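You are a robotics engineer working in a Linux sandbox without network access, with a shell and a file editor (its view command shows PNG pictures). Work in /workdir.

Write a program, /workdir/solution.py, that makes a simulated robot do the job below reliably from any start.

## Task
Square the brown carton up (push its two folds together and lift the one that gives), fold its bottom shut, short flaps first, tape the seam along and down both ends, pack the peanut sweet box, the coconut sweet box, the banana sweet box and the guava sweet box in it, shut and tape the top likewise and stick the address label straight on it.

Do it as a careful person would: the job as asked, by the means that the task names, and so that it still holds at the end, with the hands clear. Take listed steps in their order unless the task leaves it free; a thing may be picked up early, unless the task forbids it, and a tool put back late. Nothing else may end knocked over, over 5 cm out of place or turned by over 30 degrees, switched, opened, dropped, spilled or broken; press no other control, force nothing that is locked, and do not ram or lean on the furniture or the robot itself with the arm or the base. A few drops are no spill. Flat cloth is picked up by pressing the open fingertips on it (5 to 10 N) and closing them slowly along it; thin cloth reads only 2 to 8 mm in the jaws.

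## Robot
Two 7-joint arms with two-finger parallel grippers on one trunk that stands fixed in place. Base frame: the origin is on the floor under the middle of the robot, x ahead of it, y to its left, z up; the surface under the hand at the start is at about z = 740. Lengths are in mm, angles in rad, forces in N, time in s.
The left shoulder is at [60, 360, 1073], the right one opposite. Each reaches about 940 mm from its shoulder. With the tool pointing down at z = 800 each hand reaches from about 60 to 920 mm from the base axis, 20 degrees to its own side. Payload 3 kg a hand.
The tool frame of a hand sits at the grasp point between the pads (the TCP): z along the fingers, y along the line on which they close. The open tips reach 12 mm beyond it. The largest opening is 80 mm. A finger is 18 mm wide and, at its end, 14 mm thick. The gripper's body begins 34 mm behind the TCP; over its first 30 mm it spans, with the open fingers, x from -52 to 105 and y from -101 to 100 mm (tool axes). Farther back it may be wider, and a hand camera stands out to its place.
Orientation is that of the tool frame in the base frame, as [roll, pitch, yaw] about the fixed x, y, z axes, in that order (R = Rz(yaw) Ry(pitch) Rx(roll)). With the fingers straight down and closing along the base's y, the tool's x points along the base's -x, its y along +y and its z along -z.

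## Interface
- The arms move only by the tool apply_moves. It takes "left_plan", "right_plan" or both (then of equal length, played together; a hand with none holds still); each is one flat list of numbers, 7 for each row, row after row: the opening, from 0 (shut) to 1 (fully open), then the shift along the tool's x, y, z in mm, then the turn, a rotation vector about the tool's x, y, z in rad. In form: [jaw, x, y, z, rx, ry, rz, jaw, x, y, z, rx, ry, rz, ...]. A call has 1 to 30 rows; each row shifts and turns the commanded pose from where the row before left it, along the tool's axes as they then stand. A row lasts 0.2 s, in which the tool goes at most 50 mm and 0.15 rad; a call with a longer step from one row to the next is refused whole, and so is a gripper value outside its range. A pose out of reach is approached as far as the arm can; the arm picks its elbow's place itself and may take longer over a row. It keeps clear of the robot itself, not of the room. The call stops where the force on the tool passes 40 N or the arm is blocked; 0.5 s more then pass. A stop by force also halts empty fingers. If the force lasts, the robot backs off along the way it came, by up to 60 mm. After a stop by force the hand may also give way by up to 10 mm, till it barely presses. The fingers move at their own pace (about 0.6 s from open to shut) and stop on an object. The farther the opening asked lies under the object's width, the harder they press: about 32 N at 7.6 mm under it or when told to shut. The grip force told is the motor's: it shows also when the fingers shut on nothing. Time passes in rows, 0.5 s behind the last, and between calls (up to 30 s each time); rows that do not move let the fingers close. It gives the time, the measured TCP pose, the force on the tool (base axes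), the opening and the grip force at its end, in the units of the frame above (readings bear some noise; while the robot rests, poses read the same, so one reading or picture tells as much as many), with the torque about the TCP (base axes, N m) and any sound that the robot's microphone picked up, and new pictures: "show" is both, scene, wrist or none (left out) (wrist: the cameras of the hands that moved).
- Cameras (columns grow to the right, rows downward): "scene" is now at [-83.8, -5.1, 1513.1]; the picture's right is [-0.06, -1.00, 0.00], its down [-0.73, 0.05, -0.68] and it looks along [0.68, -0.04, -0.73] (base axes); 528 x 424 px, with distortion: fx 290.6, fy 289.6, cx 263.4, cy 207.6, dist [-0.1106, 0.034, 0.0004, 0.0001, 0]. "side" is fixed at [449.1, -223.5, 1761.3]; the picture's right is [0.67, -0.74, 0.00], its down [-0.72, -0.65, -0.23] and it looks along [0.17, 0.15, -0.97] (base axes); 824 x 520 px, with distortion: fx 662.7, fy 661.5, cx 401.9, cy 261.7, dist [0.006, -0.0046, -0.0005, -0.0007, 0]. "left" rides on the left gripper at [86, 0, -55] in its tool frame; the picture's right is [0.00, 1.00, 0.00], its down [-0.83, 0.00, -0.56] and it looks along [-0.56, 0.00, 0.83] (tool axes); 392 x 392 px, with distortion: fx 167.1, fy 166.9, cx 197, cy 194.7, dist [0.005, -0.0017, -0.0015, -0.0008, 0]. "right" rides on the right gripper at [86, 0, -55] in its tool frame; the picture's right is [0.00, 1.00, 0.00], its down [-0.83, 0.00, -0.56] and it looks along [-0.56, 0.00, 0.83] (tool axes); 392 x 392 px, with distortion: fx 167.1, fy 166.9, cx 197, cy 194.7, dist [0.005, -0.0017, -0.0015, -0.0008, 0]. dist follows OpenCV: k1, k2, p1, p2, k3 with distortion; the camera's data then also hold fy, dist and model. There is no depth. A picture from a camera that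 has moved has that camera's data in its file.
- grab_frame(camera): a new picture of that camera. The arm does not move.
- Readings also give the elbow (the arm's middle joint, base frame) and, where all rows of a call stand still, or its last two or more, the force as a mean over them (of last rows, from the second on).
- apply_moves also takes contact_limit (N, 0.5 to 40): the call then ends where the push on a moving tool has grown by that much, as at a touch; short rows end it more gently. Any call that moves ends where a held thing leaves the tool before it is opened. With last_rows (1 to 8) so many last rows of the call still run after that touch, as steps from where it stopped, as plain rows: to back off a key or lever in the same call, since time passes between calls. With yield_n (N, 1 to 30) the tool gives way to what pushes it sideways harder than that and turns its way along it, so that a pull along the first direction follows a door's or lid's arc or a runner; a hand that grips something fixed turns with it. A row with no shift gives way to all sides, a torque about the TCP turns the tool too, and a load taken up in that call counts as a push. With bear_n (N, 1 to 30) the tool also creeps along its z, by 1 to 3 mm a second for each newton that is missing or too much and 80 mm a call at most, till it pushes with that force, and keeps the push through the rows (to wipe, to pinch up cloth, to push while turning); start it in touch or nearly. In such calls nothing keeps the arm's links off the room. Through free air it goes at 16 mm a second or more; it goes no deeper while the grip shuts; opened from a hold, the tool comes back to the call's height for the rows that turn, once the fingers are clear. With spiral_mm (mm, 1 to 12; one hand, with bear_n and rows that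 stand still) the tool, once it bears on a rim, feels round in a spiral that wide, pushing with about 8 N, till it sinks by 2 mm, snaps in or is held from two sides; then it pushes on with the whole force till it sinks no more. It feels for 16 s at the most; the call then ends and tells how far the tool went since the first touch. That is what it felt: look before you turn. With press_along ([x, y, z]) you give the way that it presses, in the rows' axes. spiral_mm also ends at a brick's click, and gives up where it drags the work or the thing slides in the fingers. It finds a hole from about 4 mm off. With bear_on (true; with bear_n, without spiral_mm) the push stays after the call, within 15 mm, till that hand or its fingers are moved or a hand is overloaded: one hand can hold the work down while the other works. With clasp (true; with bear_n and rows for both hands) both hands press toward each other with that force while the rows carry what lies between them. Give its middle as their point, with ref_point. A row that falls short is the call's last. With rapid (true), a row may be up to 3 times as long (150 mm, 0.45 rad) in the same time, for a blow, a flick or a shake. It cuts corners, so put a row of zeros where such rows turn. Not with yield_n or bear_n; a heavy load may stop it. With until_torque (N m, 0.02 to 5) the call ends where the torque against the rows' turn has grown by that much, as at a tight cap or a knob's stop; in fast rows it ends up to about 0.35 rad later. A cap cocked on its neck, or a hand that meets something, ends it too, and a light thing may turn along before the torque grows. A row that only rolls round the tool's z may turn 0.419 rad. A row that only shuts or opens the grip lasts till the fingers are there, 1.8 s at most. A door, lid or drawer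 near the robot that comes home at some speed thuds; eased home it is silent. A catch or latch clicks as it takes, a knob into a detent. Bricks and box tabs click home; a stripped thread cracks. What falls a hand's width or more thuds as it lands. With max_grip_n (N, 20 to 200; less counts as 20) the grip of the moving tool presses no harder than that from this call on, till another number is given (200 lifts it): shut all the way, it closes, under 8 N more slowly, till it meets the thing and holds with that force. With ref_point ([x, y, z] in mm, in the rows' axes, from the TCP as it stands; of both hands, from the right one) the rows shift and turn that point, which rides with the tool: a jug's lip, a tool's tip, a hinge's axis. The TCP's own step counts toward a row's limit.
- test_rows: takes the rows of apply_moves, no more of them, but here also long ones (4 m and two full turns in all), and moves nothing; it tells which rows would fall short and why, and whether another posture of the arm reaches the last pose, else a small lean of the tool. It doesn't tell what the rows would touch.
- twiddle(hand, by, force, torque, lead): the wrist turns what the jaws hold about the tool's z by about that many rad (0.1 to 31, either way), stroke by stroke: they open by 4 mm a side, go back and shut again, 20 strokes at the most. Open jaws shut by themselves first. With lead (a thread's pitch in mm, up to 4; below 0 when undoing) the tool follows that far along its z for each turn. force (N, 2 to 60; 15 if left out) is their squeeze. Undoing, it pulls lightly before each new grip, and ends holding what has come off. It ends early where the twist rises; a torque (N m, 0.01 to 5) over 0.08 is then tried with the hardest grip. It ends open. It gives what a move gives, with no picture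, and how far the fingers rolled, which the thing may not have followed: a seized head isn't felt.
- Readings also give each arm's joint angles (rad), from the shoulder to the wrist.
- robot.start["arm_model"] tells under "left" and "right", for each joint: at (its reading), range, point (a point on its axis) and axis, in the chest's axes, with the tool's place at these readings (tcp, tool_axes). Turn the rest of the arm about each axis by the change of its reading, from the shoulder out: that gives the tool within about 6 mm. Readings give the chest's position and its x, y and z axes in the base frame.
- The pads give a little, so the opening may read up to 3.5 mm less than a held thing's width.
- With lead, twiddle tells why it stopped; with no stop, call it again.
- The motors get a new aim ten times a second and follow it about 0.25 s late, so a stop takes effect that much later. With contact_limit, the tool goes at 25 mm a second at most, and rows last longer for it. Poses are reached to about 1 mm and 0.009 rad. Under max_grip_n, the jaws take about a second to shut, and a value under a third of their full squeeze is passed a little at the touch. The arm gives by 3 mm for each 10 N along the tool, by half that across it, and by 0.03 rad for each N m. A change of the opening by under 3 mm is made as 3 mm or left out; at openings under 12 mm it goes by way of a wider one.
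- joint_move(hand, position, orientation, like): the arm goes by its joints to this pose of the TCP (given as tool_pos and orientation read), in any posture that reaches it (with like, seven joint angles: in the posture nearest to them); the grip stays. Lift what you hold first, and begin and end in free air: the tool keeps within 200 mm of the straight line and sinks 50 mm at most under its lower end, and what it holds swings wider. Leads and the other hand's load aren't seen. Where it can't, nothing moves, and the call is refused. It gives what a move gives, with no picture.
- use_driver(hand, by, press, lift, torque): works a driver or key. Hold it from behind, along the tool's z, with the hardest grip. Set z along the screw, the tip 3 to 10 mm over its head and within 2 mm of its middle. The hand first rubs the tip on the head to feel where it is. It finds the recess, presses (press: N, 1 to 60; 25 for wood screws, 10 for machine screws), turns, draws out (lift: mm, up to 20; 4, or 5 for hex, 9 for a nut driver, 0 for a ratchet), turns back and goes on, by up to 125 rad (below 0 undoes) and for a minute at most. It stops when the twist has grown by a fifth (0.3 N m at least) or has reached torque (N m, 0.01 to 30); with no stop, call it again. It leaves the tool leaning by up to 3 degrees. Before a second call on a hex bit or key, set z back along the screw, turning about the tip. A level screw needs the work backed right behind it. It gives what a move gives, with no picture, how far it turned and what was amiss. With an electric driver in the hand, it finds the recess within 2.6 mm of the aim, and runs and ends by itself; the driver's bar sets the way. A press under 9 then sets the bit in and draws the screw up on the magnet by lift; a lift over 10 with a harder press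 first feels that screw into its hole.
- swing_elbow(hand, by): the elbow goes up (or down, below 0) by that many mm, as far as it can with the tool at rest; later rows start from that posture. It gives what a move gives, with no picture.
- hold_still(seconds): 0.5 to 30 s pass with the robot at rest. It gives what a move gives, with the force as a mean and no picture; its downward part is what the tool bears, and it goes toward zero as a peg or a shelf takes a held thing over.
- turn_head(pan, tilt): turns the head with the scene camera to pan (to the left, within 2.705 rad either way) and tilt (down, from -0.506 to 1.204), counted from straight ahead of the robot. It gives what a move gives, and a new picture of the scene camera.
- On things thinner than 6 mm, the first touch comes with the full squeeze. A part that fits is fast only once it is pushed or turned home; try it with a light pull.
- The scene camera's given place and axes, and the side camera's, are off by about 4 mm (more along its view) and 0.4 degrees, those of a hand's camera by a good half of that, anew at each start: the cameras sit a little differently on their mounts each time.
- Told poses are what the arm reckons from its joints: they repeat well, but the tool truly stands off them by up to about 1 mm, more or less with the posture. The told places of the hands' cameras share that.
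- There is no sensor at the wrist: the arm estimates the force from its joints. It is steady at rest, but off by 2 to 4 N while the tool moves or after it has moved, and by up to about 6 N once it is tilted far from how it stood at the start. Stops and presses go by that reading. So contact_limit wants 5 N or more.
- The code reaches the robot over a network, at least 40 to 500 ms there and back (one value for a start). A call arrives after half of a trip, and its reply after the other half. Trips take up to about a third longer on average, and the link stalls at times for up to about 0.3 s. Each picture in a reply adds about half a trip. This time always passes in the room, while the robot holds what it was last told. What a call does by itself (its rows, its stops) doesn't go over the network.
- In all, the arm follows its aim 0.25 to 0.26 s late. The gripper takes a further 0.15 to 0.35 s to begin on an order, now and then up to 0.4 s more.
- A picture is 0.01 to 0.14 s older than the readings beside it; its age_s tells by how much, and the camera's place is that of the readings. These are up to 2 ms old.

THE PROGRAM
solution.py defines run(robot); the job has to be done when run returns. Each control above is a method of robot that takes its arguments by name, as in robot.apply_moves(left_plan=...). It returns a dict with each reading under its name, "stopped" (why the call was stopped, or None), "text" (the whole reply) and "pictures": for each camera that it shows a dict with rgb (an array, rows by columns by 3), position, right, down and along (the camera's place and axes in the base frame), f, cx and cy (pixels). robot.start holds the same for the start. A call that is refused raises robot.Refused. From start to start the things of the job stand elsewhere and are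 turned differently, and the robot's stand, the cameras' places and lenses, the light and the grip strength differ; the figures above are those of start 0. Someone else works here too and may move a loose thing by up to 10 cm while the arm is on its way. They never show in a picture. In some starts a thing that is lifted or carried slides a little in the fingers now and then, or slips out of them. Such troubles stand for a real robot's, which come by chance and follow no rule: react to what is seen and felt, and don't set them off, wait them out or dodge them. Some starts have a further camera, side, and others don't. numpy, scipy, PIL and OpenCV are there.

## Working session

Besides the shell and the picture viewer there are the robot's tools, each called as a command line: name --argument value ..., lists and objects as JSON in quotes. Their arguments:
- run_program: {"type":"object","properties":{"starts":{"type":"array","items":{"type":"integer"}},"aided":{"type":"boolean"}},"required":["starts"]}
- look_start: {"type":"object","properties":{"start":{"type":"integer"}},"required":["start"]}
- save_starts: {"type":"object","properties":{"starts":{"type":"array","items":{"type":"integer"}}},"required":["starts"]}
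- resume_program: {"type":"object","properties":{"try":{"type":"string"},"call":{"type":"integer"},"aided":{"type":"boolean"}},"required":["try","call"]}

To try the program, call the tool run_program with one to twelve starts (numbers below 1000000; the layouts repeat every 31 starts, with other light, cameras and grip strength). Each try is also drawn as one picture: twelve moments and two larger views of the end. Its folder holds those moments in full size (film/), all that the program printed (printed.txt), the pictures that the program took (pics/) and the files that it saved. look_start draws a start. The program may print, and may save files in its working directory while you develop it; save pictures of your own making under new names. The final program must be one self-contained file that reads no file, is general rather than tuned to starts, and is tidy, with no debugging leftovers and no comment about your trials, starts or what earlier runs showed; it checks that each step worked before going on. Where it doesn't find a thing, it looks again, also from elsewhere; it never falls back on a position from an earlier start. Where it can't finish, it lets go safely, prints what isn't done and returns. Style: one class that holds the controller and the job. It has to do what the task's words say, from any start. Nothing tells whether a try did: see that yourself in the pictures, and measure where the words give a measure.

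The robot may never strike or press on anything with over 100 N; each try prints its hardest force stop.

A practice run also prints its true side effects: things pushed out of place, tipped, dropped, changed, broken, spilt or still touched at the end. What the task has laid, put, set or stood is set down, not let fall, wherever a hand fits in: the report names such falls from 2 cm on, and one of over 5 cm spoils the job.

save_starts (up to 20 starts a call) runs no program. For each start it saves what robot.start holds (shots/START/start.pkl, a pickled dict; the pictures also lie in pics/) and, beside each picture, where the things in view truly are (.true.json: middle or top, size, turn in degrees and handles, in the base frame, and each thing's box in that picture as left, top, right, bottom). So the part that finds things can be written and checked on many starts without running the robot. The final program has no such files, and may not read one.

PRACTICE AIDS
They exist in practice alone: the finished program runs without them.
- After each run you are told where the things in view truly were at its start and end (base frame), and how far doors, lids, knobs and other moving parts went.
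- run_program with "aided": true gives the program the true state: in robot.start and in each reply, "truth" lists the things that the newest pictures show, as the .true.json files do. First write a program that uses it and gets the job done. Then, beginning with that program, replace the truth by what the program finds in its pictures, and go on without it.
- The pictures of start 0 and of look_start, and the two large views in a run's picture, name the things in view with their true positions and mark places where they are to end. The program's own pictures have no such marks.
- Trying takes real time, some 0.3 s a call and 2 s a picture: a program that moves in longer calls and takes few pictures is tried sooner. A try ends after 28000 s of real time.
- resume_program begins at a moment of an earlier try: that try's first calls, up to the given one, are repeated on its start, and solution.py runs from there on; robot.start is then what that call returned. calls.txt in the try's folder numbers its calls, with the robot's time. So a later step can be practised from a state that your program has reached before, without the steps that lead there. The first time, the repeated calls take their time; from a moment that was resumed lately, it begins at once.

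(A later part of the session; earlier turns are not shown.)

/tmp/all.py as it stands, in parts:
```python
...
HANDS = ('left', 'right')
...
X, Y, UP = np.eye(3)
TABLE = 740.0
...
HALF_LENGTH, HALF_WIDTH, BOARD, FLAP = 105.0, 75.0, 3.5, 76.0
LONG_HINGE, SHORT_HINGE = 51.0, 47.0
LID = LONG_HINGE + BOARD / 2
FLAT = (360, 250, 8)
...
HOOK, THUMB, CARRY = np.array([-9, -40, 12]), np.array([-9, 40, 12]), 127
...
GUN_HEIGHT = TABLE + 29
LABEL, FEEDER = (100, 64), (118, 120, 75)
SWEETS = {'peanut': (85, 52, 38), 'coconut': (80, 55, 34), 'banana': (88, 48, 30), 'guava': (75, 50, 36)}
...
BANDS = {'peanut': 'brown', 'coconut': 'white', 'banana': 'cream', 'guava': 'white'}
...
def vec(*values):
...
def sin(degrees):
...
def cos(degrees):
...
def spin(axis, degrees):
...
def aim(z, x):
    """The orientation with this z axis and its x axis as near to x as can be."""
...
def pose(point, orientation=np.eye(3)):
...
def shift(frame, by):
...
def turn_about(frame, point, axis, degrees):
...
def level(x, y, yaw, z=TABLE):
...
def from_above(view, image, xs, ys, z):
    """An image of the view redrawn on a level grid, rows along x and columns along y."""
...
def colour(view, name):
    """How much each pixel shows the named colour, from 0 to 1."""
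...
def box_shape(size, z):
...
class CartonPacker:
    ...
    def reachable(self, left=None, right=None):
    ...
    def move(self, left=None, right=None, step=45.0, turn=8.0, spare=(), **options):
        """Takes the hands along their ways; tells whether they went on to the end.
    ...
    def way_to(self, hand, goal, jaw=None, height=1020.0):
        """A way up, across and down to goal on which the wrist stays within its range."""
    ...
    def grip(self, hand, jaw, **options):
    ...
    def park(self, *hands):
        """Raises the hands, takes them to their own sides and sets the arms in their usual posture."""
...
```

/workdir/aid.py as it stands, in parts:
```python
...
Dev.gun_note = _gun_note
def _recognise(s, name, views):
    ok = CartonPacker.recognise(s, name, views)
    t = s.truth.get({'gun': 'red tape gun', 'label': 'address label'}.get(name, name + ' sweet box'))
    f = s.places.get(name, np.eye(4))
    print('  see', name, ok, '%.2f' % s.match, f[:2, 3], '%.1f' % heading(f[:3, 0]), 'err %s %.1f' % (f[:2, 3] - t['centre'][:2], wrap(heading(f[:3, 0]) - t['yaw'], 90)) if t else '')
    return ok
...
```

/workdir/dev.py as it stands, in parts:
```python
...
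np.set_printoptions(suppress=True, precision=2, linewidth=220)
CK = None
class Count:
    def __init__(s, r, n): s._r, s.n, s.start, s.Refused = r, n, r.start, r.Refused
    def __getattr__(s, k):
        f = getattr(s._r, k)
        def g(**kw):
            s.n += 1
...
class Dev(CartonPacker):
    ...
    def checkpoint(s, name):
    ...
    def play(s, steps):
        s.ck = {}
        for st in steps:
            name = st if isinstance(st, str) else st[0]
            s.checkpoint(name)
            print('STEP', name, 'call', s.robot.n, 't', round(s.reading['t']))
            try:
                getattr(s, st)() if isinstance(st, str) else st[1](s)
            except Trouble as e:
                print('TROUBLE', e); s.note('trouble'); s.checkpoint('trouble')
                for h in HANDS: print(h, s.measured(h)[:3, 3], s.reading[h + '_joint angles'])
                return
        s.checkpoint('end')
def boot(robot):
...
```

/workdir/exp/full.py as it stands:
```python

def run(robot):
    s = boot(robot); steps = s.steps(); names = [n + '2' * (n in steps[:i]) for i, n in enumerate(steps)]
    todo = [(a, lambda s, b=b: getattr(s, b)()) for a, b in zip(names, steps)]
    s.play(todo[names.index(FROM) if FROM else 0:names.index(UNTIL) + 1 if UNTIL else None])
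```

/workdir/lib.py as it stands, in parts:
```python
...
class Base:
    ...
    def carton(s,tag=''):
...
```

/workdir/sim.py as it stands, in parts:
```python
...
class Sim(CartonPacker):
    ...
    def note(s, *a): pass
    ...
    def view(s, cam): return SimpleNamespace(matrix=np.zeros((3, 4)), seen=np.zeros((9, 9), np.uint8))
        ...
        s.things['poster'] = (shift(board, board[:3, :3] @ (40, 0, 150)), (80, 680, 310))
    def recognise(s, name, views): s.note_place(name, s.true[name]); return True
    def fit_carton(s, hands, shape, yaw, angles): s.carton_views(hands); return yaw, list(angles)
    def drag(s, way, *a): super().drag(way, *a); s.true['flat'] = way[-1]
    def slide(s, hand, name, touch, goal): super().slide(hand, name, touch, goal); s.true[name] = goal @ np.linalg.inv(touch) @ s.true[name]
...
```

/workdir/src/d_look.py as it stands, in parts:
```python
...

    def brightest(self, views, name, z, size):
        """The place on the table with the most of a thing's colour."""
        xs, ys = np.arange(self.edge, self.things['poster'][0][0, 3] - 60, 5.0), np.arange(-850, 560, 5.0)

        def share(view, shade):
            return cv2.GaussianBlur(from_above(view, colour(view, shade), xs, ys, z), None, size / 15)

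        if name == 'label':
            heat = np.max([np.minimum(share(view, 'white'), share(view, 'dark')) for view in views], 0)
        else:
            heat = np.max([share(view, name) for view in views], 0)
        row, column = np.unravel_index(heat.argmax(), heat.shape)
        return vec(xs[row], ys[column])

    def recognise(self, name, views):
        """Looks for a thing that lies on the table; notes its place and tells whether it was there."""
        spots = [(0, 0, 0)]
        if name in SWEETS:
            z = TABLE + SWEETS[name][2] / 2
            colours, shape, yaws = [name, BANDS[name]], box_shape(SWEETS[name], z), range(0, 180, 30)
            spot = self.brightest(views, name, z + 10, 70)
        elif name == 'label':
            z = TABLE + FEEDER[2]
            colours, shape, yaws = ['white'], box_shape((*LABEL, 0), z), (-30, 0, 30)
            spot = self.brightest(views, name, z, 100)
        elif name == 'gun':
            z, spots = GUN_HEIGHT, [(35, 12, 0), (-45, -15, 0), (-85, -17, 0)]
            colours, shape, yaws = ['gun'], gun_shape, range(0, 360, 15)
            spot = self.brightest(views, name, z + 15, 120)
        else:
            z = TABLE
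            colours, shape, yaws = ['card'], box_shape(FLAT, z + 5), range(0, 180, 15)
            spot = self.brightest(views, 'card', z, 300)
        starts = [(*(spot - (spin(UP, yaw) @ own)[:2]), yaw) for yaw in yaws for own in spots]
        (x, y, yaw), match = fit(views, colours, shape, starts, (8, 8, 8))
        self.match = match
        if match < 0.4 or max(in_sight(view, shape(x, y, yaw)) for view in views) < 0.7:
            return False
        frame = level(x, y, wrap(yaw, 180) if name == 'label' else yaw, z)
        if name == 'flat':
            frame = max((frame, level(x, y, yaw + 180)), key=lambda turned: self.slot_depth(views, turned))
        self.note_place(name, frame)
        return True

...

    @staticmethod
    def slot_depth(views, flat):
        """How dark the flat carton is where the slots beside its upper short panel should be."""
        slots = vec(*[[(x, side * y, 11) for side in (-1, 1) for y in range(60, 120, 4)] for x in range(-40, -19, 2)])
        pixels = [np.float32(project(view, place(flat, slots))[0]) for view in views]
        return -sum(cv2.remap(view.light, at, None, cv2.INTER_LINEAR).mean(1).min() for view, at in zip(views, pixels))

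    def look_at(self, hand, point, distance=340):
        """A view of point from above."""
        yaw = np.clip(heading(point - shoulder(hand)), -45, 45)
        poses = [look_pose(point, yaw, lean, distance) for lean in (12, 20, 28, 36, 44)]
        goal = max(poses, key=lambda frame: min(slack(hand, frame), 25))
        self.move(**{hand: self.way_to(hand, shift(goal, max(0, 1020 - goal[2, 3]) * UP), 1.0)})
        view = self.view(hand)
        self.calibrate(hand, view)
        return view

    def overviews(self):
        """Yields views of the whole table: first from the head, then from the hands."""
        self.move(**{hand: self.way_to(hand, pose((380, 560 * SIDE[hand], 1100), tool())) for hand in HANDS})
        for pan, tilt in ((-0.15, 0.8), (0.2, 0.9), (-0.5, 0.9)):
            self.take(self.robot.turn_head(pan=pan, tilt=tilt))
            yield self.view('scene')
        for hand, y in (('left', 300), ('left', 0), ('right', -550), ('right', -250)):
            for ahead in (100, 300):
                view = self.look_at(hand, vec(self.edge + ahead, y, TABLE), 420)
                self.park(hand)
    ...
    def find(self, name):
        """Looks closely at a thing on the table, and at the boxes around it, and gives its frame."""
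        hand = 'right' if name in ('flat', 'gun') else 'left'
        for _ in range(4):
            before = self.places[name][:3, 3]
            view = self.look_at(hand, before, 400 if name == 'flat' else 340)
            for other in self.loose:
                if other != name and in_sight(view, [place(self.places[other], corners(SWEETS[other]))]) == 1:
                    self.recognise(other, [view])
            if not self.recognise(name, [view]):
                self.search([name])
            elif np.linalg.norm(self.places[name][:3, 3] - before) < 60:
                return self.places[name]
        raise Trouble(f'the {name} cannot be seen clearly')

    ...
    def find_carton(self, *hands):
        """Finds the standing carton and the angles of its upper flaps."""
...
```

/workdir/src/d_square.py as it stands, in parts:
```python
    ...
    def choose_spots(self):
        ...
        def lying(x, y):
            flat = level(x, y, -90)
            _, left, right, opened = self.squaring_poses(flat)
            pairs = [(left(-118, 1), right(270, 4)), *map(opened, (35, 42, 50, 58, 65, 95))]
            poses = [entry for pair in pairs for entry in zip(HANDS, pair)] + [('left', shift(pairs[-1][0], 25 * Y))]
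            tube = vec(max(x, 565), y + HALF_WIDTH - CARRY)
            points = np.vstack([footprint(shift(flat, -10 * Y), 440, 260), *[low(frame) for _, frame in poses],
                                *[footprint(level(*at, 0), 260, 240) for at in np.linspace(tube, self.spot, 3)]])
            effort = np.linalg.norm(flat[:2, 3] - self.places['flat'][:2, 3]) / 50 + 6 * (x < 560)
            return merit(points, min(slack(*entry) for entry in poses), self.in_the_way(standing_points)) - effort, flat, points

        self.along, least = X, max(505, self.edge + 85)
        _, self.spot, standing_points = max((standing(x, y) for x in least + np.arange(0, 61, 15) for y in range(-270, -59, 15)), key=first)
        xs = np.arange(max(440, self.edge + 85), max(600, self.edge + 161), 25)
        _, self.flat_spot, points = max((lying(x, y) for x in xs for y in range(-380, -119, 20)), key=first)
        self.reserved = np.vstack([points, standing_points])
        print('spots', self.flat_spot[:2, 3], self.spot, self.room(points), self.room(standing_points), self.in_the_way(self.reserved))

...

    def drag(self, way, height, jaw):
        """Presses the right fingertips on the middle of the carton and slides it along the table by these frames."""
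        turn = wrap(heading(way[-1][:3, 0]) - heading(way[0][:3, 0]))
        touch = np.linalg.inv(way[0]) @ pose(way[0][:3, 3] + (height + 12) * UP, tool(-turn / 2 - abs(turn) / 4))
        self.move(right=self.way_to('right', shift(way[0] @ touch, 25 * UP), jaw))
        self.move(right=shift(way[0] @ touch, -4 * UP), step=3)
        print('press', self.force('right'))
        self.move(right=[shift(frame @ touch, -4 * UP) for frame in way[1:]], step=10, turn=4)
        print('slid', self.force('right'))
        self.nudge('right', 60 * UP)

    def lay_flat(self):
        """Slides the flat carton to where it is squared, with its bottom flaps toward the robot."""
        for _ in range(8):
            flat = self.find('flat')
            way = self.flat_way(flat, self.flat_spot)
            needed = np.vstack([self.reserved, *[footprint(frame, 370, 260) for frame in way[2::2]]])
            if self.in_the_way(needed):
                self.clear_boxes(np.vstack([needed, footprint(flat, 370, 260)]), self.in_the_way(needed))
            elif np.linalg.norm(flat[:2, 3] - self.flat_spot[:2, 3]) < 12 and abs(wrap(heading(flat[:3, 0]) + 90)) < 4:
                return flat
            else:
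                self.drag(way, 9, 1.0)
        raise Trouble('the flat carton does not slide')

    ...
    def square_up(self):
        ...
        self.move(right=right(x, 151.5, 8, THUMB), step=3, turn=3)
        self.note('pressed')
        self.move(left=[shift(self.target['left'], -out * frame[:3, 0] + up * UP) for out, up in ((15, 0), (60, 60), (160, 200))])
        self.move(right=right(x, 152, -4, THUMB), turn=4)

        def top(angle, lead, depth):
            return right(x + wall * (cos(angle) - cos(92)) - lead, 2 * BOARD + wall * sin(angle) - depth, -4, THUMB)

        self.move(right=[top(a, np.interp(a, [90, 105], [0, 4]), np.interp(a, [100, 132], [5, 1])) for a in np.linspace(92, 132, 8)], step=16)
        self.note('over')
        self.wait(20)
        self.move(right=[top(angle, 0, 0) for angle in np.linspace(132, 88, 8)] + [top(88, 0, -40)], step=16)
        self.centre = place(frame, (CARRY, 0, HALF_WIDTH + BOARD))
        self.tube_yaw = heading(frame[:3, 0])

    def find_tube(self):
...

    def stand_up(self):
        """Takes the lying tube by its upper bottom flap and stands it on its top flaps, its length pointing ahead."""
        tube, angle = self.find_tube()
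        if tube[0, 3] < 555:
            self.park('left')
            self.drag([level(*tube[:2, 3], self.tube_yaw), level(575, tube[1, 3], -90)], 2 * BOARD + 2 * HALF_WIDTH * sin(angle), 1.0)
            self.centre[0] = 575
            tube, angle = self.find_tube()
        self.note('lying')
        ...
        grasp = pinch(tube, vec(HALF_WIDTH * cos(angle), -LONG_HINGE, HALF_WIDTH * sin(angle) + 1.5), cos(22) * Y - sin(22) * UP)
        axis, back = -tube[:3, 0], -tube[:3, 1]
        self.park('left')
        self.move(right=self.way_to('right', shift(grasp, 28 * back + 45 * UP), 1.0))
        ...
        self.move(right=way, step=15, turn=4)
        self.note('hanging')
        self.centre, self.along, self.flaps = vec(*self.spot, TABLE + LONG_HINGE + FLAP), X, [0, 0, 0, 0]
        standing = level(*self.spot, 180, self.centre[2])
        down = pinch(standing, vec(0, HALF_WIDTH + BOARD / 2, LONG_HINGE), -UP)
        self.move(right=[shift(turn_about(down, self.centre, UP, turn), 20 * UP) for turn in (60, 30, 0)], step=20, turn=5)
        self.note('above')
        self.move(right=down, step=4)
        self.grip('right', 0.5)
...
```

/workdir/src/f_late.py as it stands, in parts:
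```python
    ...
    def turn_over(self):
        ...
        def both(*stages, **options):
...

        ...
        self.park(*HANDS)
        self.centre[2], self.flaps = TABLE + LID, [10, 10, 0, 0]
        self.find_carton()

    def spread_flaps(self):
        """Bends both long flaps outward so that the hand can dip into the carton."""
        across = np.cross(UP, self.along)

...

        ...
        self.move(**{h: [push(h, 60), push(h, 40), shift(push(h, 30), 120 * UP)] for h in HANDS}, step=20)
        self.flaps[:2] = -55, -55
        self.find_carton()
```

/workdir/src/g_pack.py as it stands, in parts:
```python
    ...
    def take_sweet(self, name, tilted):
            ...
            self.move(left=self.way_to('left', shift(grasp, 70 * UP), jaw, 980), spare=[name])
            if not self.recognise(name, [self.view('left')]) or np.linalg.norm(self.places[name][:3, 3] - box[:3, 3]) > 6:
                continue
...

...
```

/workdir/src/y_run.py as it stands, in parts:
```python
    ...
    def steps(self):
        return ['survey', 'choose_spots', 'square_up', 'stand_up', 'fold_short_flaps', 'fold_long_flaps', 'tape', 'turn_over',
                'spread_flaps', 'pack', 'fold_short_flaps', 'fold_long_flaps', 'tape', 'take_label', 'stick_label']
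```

View /workdir/v/m.png

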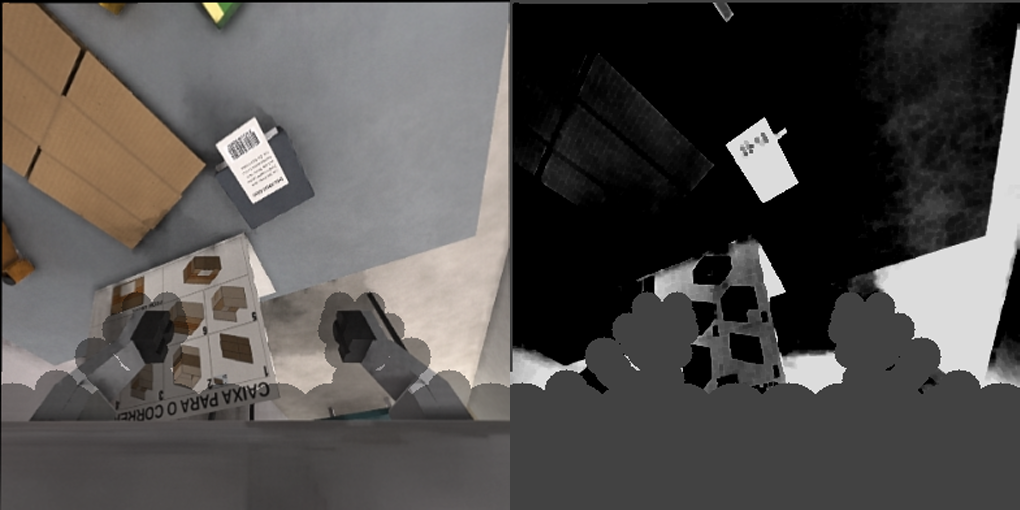

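```bash
cd /workdir; python3 - <<'E'
p='src/d_look.py'; s=open(p).read()
old=s[s.index("    def brightest("):s.index("        starts = [(*(spot - ")]
new='''    def brightest(self, views, name, z, size, near):
        """The place on the table, or within 140 mm of the point near, with the most of a thing's colour."""
        xs, ys = np.arange(self.edge, self.things['poster'][0][0, 3] - (140 if name == 'label' else 60), 5.0), np.arange(-850, 560, 5.0)

        def share(view, shade):
            return cv2.GaussianBlur(from_above(view, colour(view, shade), xs, ys, z), None, size / 15)

        if name == 'label':
            heat = np.max([np.minimum(share(view, 'white'), share(view, 'dark')) for view in views], 0)
        else:
            heat = np.max([share(view, name) for view in views], 0)
        if near is not None:
            heat *= np.hypot(xs[:, None] - near[0], ys - near[1]) < 140
        row, column = np.unravel_index(heat.argmax(), heat.shape)
        return vec(xs[row], ys[column])

    def recognise(self, name, views, near=None):
        """Looks for a thing that lies on the table; notes its place and tells whether it was there."""
        spots = [(0, 0, 0)]
        if name in SWEETS:
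            z = TABLE + SWEETS[name][2] / 2
            colours, shape, yaws = [name, BANDS[name]], box_shape(SWEETS[name], z), range(0, 180, 30)
            spot = self.brightest(views, name, z + 10, 70, near)
        elif name == 'label':
            z = TABLE + FEEDER[2]
            colours, shape, yaws = ['white'], box_shape((*LABEL, 0), z), (-30, 0, 30)
            spot = self.brightest(views, name, z, 100, near)
        elif name == 'gun':
            z, spots = GUN_HEIGHT, [(35, 12, 0), (-45, -15, 0), (-85, -17, 0)]
            colours, shape, yaws = ['gun'], gun_shape, range(0, 360, 15)
            spot = self.brightest(views, name, z + 15, 120, near)
        else:
            z = TABLE
            colours, shape, yaws = ['card'], box_shape(FLAT, z + 5), range(0, 180, 15)
            spot = self.brightest(views, 'card', z, 300, near)
'''
s=s.replace(old,new)
s=s.replace("self.recognise(other, [view])","self.recognise(other, [view], self.places[other][:3, 3])").replace("if not self.recognise(name, [view]):\n                self.search","if not self.recognise(name, [view], before):\n                self.search")
open(p,'w').write(s)
p='src/g_pack.py'; s=open(p).read()
s=s.replace("self.recognise(name, [self.view('left')])","self.recognise(name, [self.view('left')], box[:3, 3])")
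open(p,'w').write(s)

p='src/d_square.py'; s=open(p).read()
old=s[s.index("    def stand_up("):s.index("        self.note('hanging')")]
new='''    @staticmethod
    def pinch(frame, hinge, inward):
        """The pose in which the right hand pinches a long flap; hinge and the way toward it are given in frame."""
        return frame @ pose(hinge - 66 * inward, aim(cos(25) * inward + sin(25) * X, cos(25) * X - sin(25) * inward))

    def stand_up(self):
        """Takes the lying tube by its upper bottom flap and stands it on its top flaps, its length pointing ahead."""
        for attempt in range(3):
            tube, angle = self.find_tube()
            self.park(*HANDS)
            grasp = self.pinch(tube, vec(HALF_WIDTH * cos(angle), -LONG_HINGE, HALF_WIDTH * sin(angle) + 1.5), cos(22) * Y - sin(22) * UP)
            ready = shift(grasp, -28 * tube[:3, 1])
            approach = [*self.way_to('right', shift(ready, 45 * UP), 1.0), ready, grasp]
            tipping = [shift(turn_about(grasp, self.centre, -tube[:3, 0], turn), np.interp(turn, [0, 15, 45], [0, 45, 75]) * UP)
                       for turn in (5, 10, 15, 30, 45, 60, 70)]
            if self.reachable(right=approach + tipping):
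                break
            goal = level(self.tube_spot[0] + 15 * attempt, self.tube_spot[1] + 15 * attempt, -90)
            self.drag([level(*tube[:2, 3], self.tube_yaw), goal], 2 * BOARD + 2 * HALF_WIDTH * sin(angle))
            self.centre[:2] = goal[:2, 3]
        self.note('lying')
        self.move(right=approach[:-2])
        self.move(right=approach[-2:], step=20)
        print('gap', self.grip('right', 0, max_grip_n=200))
        self.move(right=tipping, step=15, turn=4)
'''
s=s.replace(old,new)
s=s.replace("down = pinch(standing,","down = shift(self.pinch(standing,").replace("LONG_HINGE), -UP)\n","LONG_HINGE), -UP), -10 * X)\n")
s=s.replace("self.move(right=down, step=4)","self.move(right=shift(down, 5 * UP), step=4)")
s=s.replace("def drag(self, way, height, jaw):","def drag(self, way, height):").replace("25 * UP), jaw))","25 * UP), 1.0))").replace("self.drag(way, 9, 1.0)","self.drag(way, 9)")
s=s.replace("""        self.move(right=[shift(frame @ touch, -4 * UP) for frame in way[1:]], step=10, turn=4)
""","""        way = [*way[1:], way[-1] @ pose((0, 0, 0), spin(UP, 0.08 * turn + np.clip(0.6 * turn, -4, 4)))]
        self.move(right=[shift(frame @ touch, -4 * UP) for frame in way], step=10, turn=4)
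""")
s=s.replace("""            tube = vec(max(x, 565), y + HALF_WIDTH - CARRY)
""","""            tube = vec(x, y + HALF_WIDTH - CARRY)
            stops = [tube, np.maximum(tube, (575, -260)), self.spot]
""").replace("for at in np.linspace(tube, self.spot, 3)]])","for a, b in zip(stops, stops[1:]) for at in np.linspace(a, b, 3)]])")
s=s.replace("- effort, flat, points","- effort, flat, stops[1], points").replace("_, self.flat_spot, points = max","_, self.flat_spot, self.tube_spot, points = max")
s=s.replace("np.interp(a, [100, 132], [5, 1])) for a in np.linspace(92, 132, 8)","np.interp(a, [100, 134], [5, 1])) for a in np.linspace(92, 134, 8)").replace("np.linspace(132, 88, 8)","np.linspace(134, 88, 8)")
open(p,'w').write(s)

p='src/f_late.py'; s=open(p).read()
s=s.replace("""        \"\"\"Bends both long flaps outward so that the hand can dip into the carton.\"\"\"
""","""        \"\"\"Bends both long flaps outward so that the hands can dip between them.\"\"\"
        self.find_carton()
""").replace("""        self.centre[2], self.flaps = TABLE + LID, [10, 10, 0, 0]
        self.find_carton()
""","""        self.centre[2], self.flaps = TABLE + LID, [0, 0, 0, 0]
""").replace("self.flaps[:2] = -55, -55\n        self.find_carton()\n","self.flaps[:2] = -42, -42\n")
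open(p,'w').write(s)
p='src/y_run.py'; s=open(p).read()
s=s.replace("'stand_up', ","'stand_up', 'spread_flaps', ")
open(p,'w').write(s)
p='aid.py'; s=open(p).read()
s=s.replace("def _recognise(s, name, views):","def _recognise(s, name, views, *a):").replace("recognise(s, name, views)\n","recognise(s, name, views, *a)\n")
open(p,'w').write(s)
p='sim.py'; s=open(p).read()
s=s.replace("def recognise(s, name, views):","def recognise(s, name, views, *a):").replace("super().drag(way, *a); s.true","super().drag(way, *a); s.true")
open(p,'w').write(s)
p='dev.py'; s=open(p).read()
s=s.replace("CK = None\n","""CK = None
import builtins
def print(*a, **k):
    with open('out.txt', 'a') as f: builtins.print(*a, **k, file=f)
    if a and str(a[0]).startswith(('TROUBLE', 'DONE', 'Not done')): builtins.print(*a)
""").replace("print('TROUBLE', e);","print('TROUBLE', name, s.robot.n, e);").replace("        s.checkpoint('end')","        s.checkpoint('end'); print('DONE')")
open(p,'w').write(s)
E
python3 m4.py 6 30 24 26 1| cut -c1-300; ./mk exp/full.py
```

```text
30 [ 508. -280.] [ 550. -210.] room 21 [] ['stand_up> r:grip:1.60 r:stand_up:2.48', 'spread_fla> r:carton_views:2.01 r:spread_flaps:1.71', 'fold_short> r:carton_views:1.71 r:fold_short_flaps:3.05'] 4s
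24 [ 440. -120.] [ 520. -165.] room 6 ['pe', 'ba'] ['square_up> r:look_at:0.21', 'stand_up> r:stand_up:0.17'] 8s
26 [ 440. -260.] [ 505. -255.] room 6 ['ba'] ['stand_up> r:grip:1.59 r:stand_up:1.86', 'spread_fla> r:carton_views:2.12 r:spread_flaps:1.98', 'fold_short> r:carton_views:2.16 r:fold_short_flaps:1.97'] 5s
1 [ 635. -240.] [ 615. -135.] room 22 ['pe', 'ba'] [] 4s
```

run_program --starts '[22,1,24,9]' --aided true

```text
start 22: the program ran to its end; ended at 507 s after 389 calls; force stops 1, the hardest at 40 N; side effects: coconut sweet box was let fall 3 cm into its place; picture: runs/085_start22/film.png
truly, at the start (base frame, mm): brown carton middle [556.0, -105.0, 742.0], turned -90.0 degrees; peanut sweet box middle [448.0, 73.0, 759.0], turned -55.0 degrees; brown carton inside top [512.0, -105.0, 818.0], turned -90.0 degrees; coconut sweet box middle [478.0, 246.0, 757.0], turned -126.0 degrees; banana sweet box middle [556.0, 143.0, 755.0], turned -169.0 degrees; guava sweet box middle [770.0, 1.0, 758.0], turned 15.0 degrees; address label middle [713.0, 110.0, 815.0], turned -90.0 degrees; brown carton back top flap middle [644.0, -256.0, 751.0], turned to 0.0 degrees (shut 90.0, open 0.0); brown carton back wall middle [555.0, -255.0, 751.0], turned to 178.0 degrees (shut 90.0, open 0.0); label feeder middle [746.0, 110.0, 777.0], turned -90.0 degrees; brown carton back bottom flap middle [466.0, -255.0, 751.0], turned to 0.0 degrees (shut 90.0, open 0.0); brown carton front top flap middle [645.0, -106.0, 742.0], turned to 0.0 degrees (shut 90.0, open 0.0); brown carton left top flap middle [641.0, -76.0, 748.0], turned to 0.0 degrees (shut 90.0, open 0.0); brown carton left wall middle [556.0, -75.0, 748.0], turned to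 2.0 degrees (shut 90.0, open 0.0); brown carton front bottom flap middle [467.0, -105.0, 742.0], turned to 0.0 degrees (shut 90.0, open 0.0); red tape gun middle [614.0, -566.0, 769.0], turned 10.0 degrees
truly, at the end (base frame, mm): brown carton middle [554.0, -107.0, 792.0], turned 1.0 degrees; peanut sweet box middle [612.0, -184.0, 766.0], turned 0.0 degrees; brown carton inside top [555.0, -184.0, 748.0], turned 1.0 degrees; coconut sweet box middle [507.0, -183.0, 764.0], turned -177.0 degrees; banana sweet box middle [610.0, -177.0, 800.0], turned -179.0 degrees; guava sweet box middle [770.0, 1.0, 758.0], turned 15.0 degrees; address label middle [713.0, 110.0, 815.0], turned -90.0 degrees; label feeder middle [746.0, 110.0, 777.0], turned -90.0 degrees; brown carton right wall middle [662.0, -182.0, 792.0], turned to 89.7 degrees (shut 90.0, open 0.0); brown carton right top flap middle [663.0, -182.0, 877.0], turned to -1.2 degrees (shut 90.0, open 0.0); brown carton right bottom flap middle [624.0, -183.0, 745.0], turned to 89.7 degrees (shut 90.0, open 0.0); brown carton front top flap middle [553.0, -82.0, 872.0], turned to -41.1 degrees (shut 90.0, open 0.0); brown carton front bottom flap middle [554.0, -146.0, 742.0], turned to 90.1 degrees (shut 90.0, open 0.0); brown carton back top flap middle [558.0, -287.0, 871.0], turned to -42.1 degrees (shut 90.0, open 0.0); brown carton back bottom flap middle [557.0, -223.0, 742.0], turned to 90.0 degrees (shut 90.0, open 0.0); leaflet middle [1004.0, -240.0, 873.0], turned -90.0 degrees
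truly, parts that move: brown carton back top flap turns from 90 (shut) to 0 (open) degrees: 0 at the start, -76.3 to 7.6 on the way, -42.1 at the end; brown carton back wall turns from 90 (shut) to 0 (open) degrees: 178 at the start, 45 to 178 on the way, 90.3 at the end; brown carton back bottom flap turns from 90 (shut) to 0 (open) degrees: 0 at the start, -77.1 to 90.2 on the way, 90 at the end; brown carton front top flap turns from 90 (shut) to 0 (open) degrees: 0 at the start, -74.6 to 6.7 on the way, -41.1 at the end; brown carton left top flap turns from 90 (shut) to 0 (open) degrees: 0 at the start, 0 to 0.4 on the way, 0.4 at the end; brown carton left wall turns from 90 (shut) to 0 (open) degrees: 2 at the start, 2 to 135 on the way, 89.7 at the end; brown carton front bottom flap turns from 90 (shut) to 0 (open) degrees: 0 at the start, -75.4 to 90.3 on the way, 90.1 at the end; brown carton right top flap turns from 90 (shut) to 0 (open) degrees: -0 at the start, -1.2 to -0 on the way, -1.2 at the end
TROUBLE pack 388 stopped: stopped in row 10 (left hand): the force on the tool passed its limit at 40 N (the readings are from after the stop); the commanded pose is now the measured one

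start 1: the program ran to its end; ended at 499 s after 355 calls; force stops 0; side effects: peanut sweet box was let fall 4 cm into its place; picture: runs/085_start1/film.png
truly, at the start (base frame, mm): peanut sweet box middle [590.0, -40.0, 759.0], turned -87.0 degrees; brown carton inside top [763.0, -187.0, 818.0], turned -179.0 degrees; coconut sweet box middle [552.0, 102.0, 757.0], turned -16.0 degrees; banana sweet box middle [721.0, -27.0, 755.0], turned -173.0 degrees; guava sweet box middle [662.0, 116.0, 758.0], turned 82.0 degrees; address label middle [813.0, 10.0, 815.0], turned -90.0 degrees; brown carton right top flap middle [586.0, -320.0, 744.0], turned to -0.0 degrees (shut 90.0, open 0.0); brown carton back top flap middle [616.0, -323.0, 751.0], turned to 0.0 degrees (shut 90.0, open 0.0); brown carton back wall middle [614.0, -234.0, 751.0], turned to 178.0 degrees (shut 90.0, open 0.0); brown carton right bottom flap middle [582.0, -150.0, 744.0], turned to -0.0 degrees (shut 90.0, open 0.0); brown carton back bottom flap middle [612.0, -146.0, 751.0], turned to 0.0 degrees (shut 90.0, open 0.0); brown carton front top flap middle [766.0, -320.0, 742.0], turned to 0.0 degrees (shut 90.0, open 0.0); brown carton left top flap middle [796.0, -315.0, 748.0], turned to 0.0 degrees (shut 90.0, open 0.0); brown carton left wall middle [794.0, -231.0, 748.0], turned to 2.0 degrees (shut 90.0, open 0.0); brown carton front bottom flap middle [762.0, -142.0, 742.0], turned to 0.0 degrees (shut 90.0, open 0.0); brown carton left bottom flap middle [792.0, -146.0, 748.0], turned to 0.0 degrees (shut 90.0, open 0.0)
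truly, at the end (base frame, mm): brown carton middle [568.0, -116.0, 792.0], turned -1.0 degrees; peanut sweet box middle [582.0, 209.0, 759.0], turned -140.0 degrees; brown carton inside top [566.0, -193.0, 748.0], turned -1.0 degrees; coconut sweet box middle [552.0, 102.0, 757.0], turned -16.0 degrees; banana sweet box middle [721.0, -27.0, 755.0], turned -173.0 degrees; guava sweet box middle [662.0, 116.0, 758.0], turned 82.0 degrees; address label middle [813.0, 10.0, 815.0], turned -90.0 degrees; brown carton back top flap middle [565.0, -295.0, 871.0], turned to -42.6 degrees (shut 90.0, open 0.0); brown carton right top flap middle [673.0, -195.0, 877.0], turned to -0.0 degrees (shut 90.0, open 0.0); brown carton left top flap middle [460.0, -191.0, 877.0], turned to 0.0 degrees (shut 90.0, open 0.0); brown carton back wall middle [565.0, -270.0, 792.0], turned to 90.2 degrees (shut 90.0, open 0.0); brown carton front top flap middle [568.0, -91.0, 872.0], turned to -41.7 degrees (shut 90.0, open 0.0); brown carton right wall middle [673.0, -195.0, 792.0], turned to 89.8 degrees (shut 90.0, open 0.0); brown carton left wall middle [460.0, -191.0, 792.0], turned to 89.8 degrees (shut 90.0, open 0.0); brown carton back bottom flap middle [566.0, -231.0, 742.0], turned to 90.0 degrees (shut 90.0, open 0.0); brown carton right bottom flap middle [635.0, -194.0, 745.0], turned to 89.8 degrees (shut 90.0, open 0.0)
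truly, parts that move: brown carton right top flap turns from 90 (shut) to 0 (open) degrees: -0 at the start, -0 to -0 on the way, -0 at the end; brown carton back top flap turns from 90 (shut) to 0 (open) degrees: 0 at the start, -77 to 7.7 on the way, -42.6 at the end; brown carton back wall turns from 90 (shut) to 0 (open) degrees: 178 at the start, 45 to 178 on the way, 90.2 at the end; brown carton right bottom flap turns from 90 (shut) to 0 (open) degrees: -0 at the start, -0 to 101.4 on the way, 89.8 at the end; brown carton back bottom flap turns from 90 (shut) to 0 (open) degrees: 0 at the start, -76.3 to 90.1 on the way, 90 at the end; brown carton front top flap turns from 90 (shut) to 0 (open) degrees: 0 at the start, -75.8 to 6 on the way, -41.7 at the end; brown carton left top flap turns from 90 (shut) to 0 (open) degrees: 0 at the start, 0 to 0 on the way, 0 at the end; brown carton left wall turns from 90 (shut) to 0 (open) degrees: 2 at the start, 2 to 135 on the way, 89.8 at the end
TROUBLE pack 354 stopped: stopped in row 8 (left hand): the held thing left the tool; the commanded pose is now the measured one

start 24: the program ran to its end; ended at 567 s after 328 calls; force stops 0; side effects: none; picture: runs/085_start24/film.png
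truly, at the start (base frame, mm): peanut sweet box middle [352.0, 32.0, 759.0], turned -167.0 degrees; brown carton inside top [426.0, -218.0, 818.0], turned 20.0 degrees; coconut sweet box middle [306.0, 219.0, 757.0], turned -173.0 degrees; banana sweet box middle [416.0, 143.0, 755.0], turned 15.0 degrees; guava sweet box middle [424.0, 241.0, 758.0], turned -140.0 degrees; address label middle [624.0, 111.0, 815.0], turned -83.0 degrees; brown carton back bottom flap middle [582.0, -208.0, 751.0], turned to 0.0 degrees (shut 90.0, open 0.0); brown carton front bottom flap middle [441.0, -260.0, 742.0], turned to 0.0 degrees (shut 90.0, open 0.0); brown carton left bottom flap middle [411.0, -267.0, 748.0], turned to 0.0 degrees (shut 90.0, open 0.0); red tape gun middle [485.0, -483.0, 769.0], turned 24.0 degrees; brown carton back wall middle [551.0, -125.0, 751.0], turned to 178.0 degrees (shut 90.0, open 0.0); label feeder middle [657.0, 116.0, 777.0], turned -83.0 degrees; brown carton left wall middle [382.0, -187.0, 748.0], turned to 2.0 degrees (shut 90.0, open 0.0); brown carton back top flap middle [521.0, -42.0, 751.0], turned to 0.0 degrees (shut 90.0, open 0.0); brown carton front top flap middle [380.0, -93.0, 742.0], turned to 0.0 degrees (shut 90.0, open 0.0); brown carton left top flap middle [353.0, -107.0, 748.0], turned to 0.0 degrees (shut 90.0, open 0.0)
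truly, at the end (base frame, mm): brown carton middle [522.0, -89.0, 849.0], turned -90.0 degrees; peanut sweet box middle [331.0, 325.0, 759.0], turned -179.0 degrees; coconut sweet box middle [306.0, 219.0, 757.0], turned -173.0 degrees; guava sweet box middle [424.0, 241.0, 758.0], turned -140.0 degrees; address label middle [624.0, 111.0, 815.0], turned -83.0 degrees; brown carton back top flap middle [434.0, -242.0, 848.0], turned to 1.4 degrees (shut 90.0, open 0.0); brown carton front top flap middle [433.0, -90.0, 849.0], turned to 0.5 degrees (shut 90.0, open 0.0); brown carton back wall middle [523.0, -243.0, 848.0], turned to 90.2 degrees (shut 90.0, open 0.0); brown carton right top flap middle [437.0, -167.0, 955.0], turned to -0.0 degrees (shut 90.0, open 0.0); brown carton right wall middle [522.0, -166.0, 955.0], turned to 89.8 degrees (shut 90.0, open 0.0); brown carton right bottom flap middle [569.0, -166.0, 917.0], turned to 90.0 degrees (shut 90.0, open 0.0); brown carton front bottom flap middle [572.0, -127.0, 849.0], turned to 90.3 degrees (shut 90.0, open 0.0); brown carton back bottom flap middle [573.0, -204.0, 849.0], turned to 90.3 degrees (shut 90.0, open 0.0); brown carton left bottom flap middle [569.0, -165.0, 780.0], turned to 90.0 degrees (shut 90.0, open 0.0); brown carton left top flap middle [437.0, -166.0, 742.0], turned to 0.1 degrees (shut 90.0, open 0.0); brown carton left wall middle [522.0, -165.0, 742.0], turned to 89.8 degrees (shut 90.0, open 0.0)
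truly, parts that move: brown carton back bottom flap turns from 90 (shut) to 0 (open) degrees: 0 at the start, -77.5 to 90.3 on the way, 90.3 at the end; brown carton front bottom flap turns from 90 (shut) to 0 (open) degrees: 0 at the start, -75.8 to 90.3 on the way, 90.3 at the end; brown carton left bottom flap turns from 90 (shut) to 0 (open) degrees: 0 at the start, 0 to 104.4 on the way, 90 at the end; brown carton back wall turns from 90 (shut) to 0 (open) degrees: 178 at the start, 45 to 178 on the way, 90.2 at the end; brown carton left wall turns from 90 (shut) to 0 (open) degrees: 2 at the start, 2 to 135 on the way, 89.8 at the end; brown carton back top flap turns from 90 (shut) to 0 (open) degrees: 0 at the start, 0 to 2.2 on the way, 1.4 at the end; brown carton front top flap turns from 90 (shut) to 0 (open) degrees: 0 at the start, -0.1 to 1.3 on the way, 0.5 at the end; brown carton left top flap turns from 90 (shut) to 0 (open) degrees: 0 at the start, 0 to 0.1 on the way, 0.1 at the end
TROUBLE turn_over 327 the right hand would meet the roll

start 9: the program ran to its end; ended at 766 s after 453 calls; force stops 0; side effects: none; picture: runs/085_start9/film.png
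truly, at the start (base frame, mm): brown carton middle [722.0, -158.0, 742.0], turned -102.0 degrees; peanut sweet box middle [641.0, 124.0, 759.0], turned -42.0 degrees; brown carton inside top [678.0, -149.0, 818.0], turned -102.0 degrees; coconut sweet box middle [639.0, 281.0, 757.0], turned -62.0 degrees; banana sweet box middle [756.0, 76.0, 755.0], turned -40.0 degrees; guava sweet box middle [764.0, 301.0, 758.0], turned 107.0 degrees; address label middle [871.0, 105.0, 815.0], turned -110.0 degrees; brown carton back bottom flap middle [604.0, -286.0, 751.0], turned to 0.0 degrees (shut 90.0, open 0.0); brown carton back wall middle [691.0, -305.0, 751.0], turned to 178.0 degrees (shut 90.0, open 0.0); brown carton back top flap middle [778.0, -323.0, 751.0], turned to 0.0 degrees (shut 90.0, open 0.0); brown carton front bottom flap middle [635.0, -140.0, 742.0], turned to 0.0 degrees (shut 90.0, open 0.0); brown carton left bottom flap middle [645.0, -111.0, 748.0], turned to 0.0 degrees (shut 90.0, open 0.0); brown carton left wall middle [728.0, -128.0, 748.0], turned to 2.0 degrees (shut 90.0, open 0.0); brown carton front top flap middle [809.0, -176.0, 742.0], turned to 0.0 degrees (shut 90.0, open 0.0); brown carton left top flap middle [811.0, -146.0, 748.0], turned to 0.0 degrees (shut 90.0, open 0.0); red tape gun middle [864.0, -450.0, 769.0], turned 5.0 degrees
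truly, at the end (base frame, mm): brown carton middle [639.0, -74.0, 792.0], turned -5.0 degrees; peanut sweet box middle [689.0, -158.0, 766.0], turned -5.0 degrees; brown carton inside top [632.0, -150.0, 748.0], turned -5.0 degrees; coconut sweet box middle [582.0, -149.0, 764.0], turned 176.0 degrees; banana sweet box middle [684.0, -154.0, 800.0], turned -5.0 degrees; guava sweet box middle [580.0, -145.0, 799.0], turned -5.0 degrees; address label middle [871.0, 105.0, 815.0], turned -110.0 degrees; brown carton left top flap middle [526.0, -141.0, 877.0], turned to 0.4 degrees (shut 90.0, open 0.0); brown carton back top flap middle [623.0, -253.0, 871.0], turned to -43.1 degrees (shut 90.0, open 0.0); brown carton front top flap middle [642.0, -41.0, 862.0], turned to -60.6 degrees (shut 90.0, open 0.0); brown carton right top flap middle [739.0, -160.0, 877.0], turned to -0.2 degrees (shut 90.0, open 0.0); brown carton left wall middle [526.0, -141.0, 792.0], turned to 89.8 degrees (shut 90.0, open 0.0); brown carton back wall middle [625.0, -227.0, 792.0], turned to 90.2 degrees (shut 90.0, open 0.0); brown carton right wall middle [738.0, -161.0, 792.0], turned to 89.8 degrees (shut 90.0, open 0.0); brown carton left bottom flap middle [564.0, -144.0, 745.0], turned to 89.7 degrees (shut 90.0, open 0.0); brown carton front bottom flap middle [636.0, -112.0, 742.0], turned to 90.0 degrees (shut 90.0, open 0.0)
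truly, parts that move: brown carton back bottom flap turns from 90 (shut) to 0 (open) degrees: 0 at the start, -77.7 to 90.3 on the way, 90 at the end; brown carton back wall turns from 90 (shut) to 0 (open) degrees: 178 at the start, 45 to 178 on the way, 90.2 at the end; brown carton back top flap turns from 90 (shut) to 0 (open) degrees: 0 at the start, -76.2 to 7.3 on the way, -43.1 at the end; brown carton front bottom flap turns from 90 (shut) to 0 (open) degrees: 0 at the start, -75.1 to 90.3 on the way, 90 at the end; brown carton left bottom flap turns from 90 (shut) to 0 (open) degrees: 0 at the start, 0 to 106.3 on the way, 89.7 at the end; brown carton left wall turns from 90 (shut) to 0 (open) degrees: 2 at the start, 2 to 135 on the way, 89.8 at the end; brown carton front top flap turns from 90 (shut) to 0 (open) degrees: 0 at the start, -111.4 to 6.6 on the way, -60.6 at the end; brown carton left top flap turns from 90 (shut) to 0 (open) degrees: 0 at the start, 0 to 0.4 on the way, 0.4 at the end
TROUBLE pack 452 out of reach: left hand would fall short: row 15, 16, 17, 18, 19, 20, 21, 22, 23 (row 15: joint 2, 7 at its end (1 is at the shoulder); short by 22.0 mm and 0.14 rad; another posture of the arm reaches the last pose)
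```

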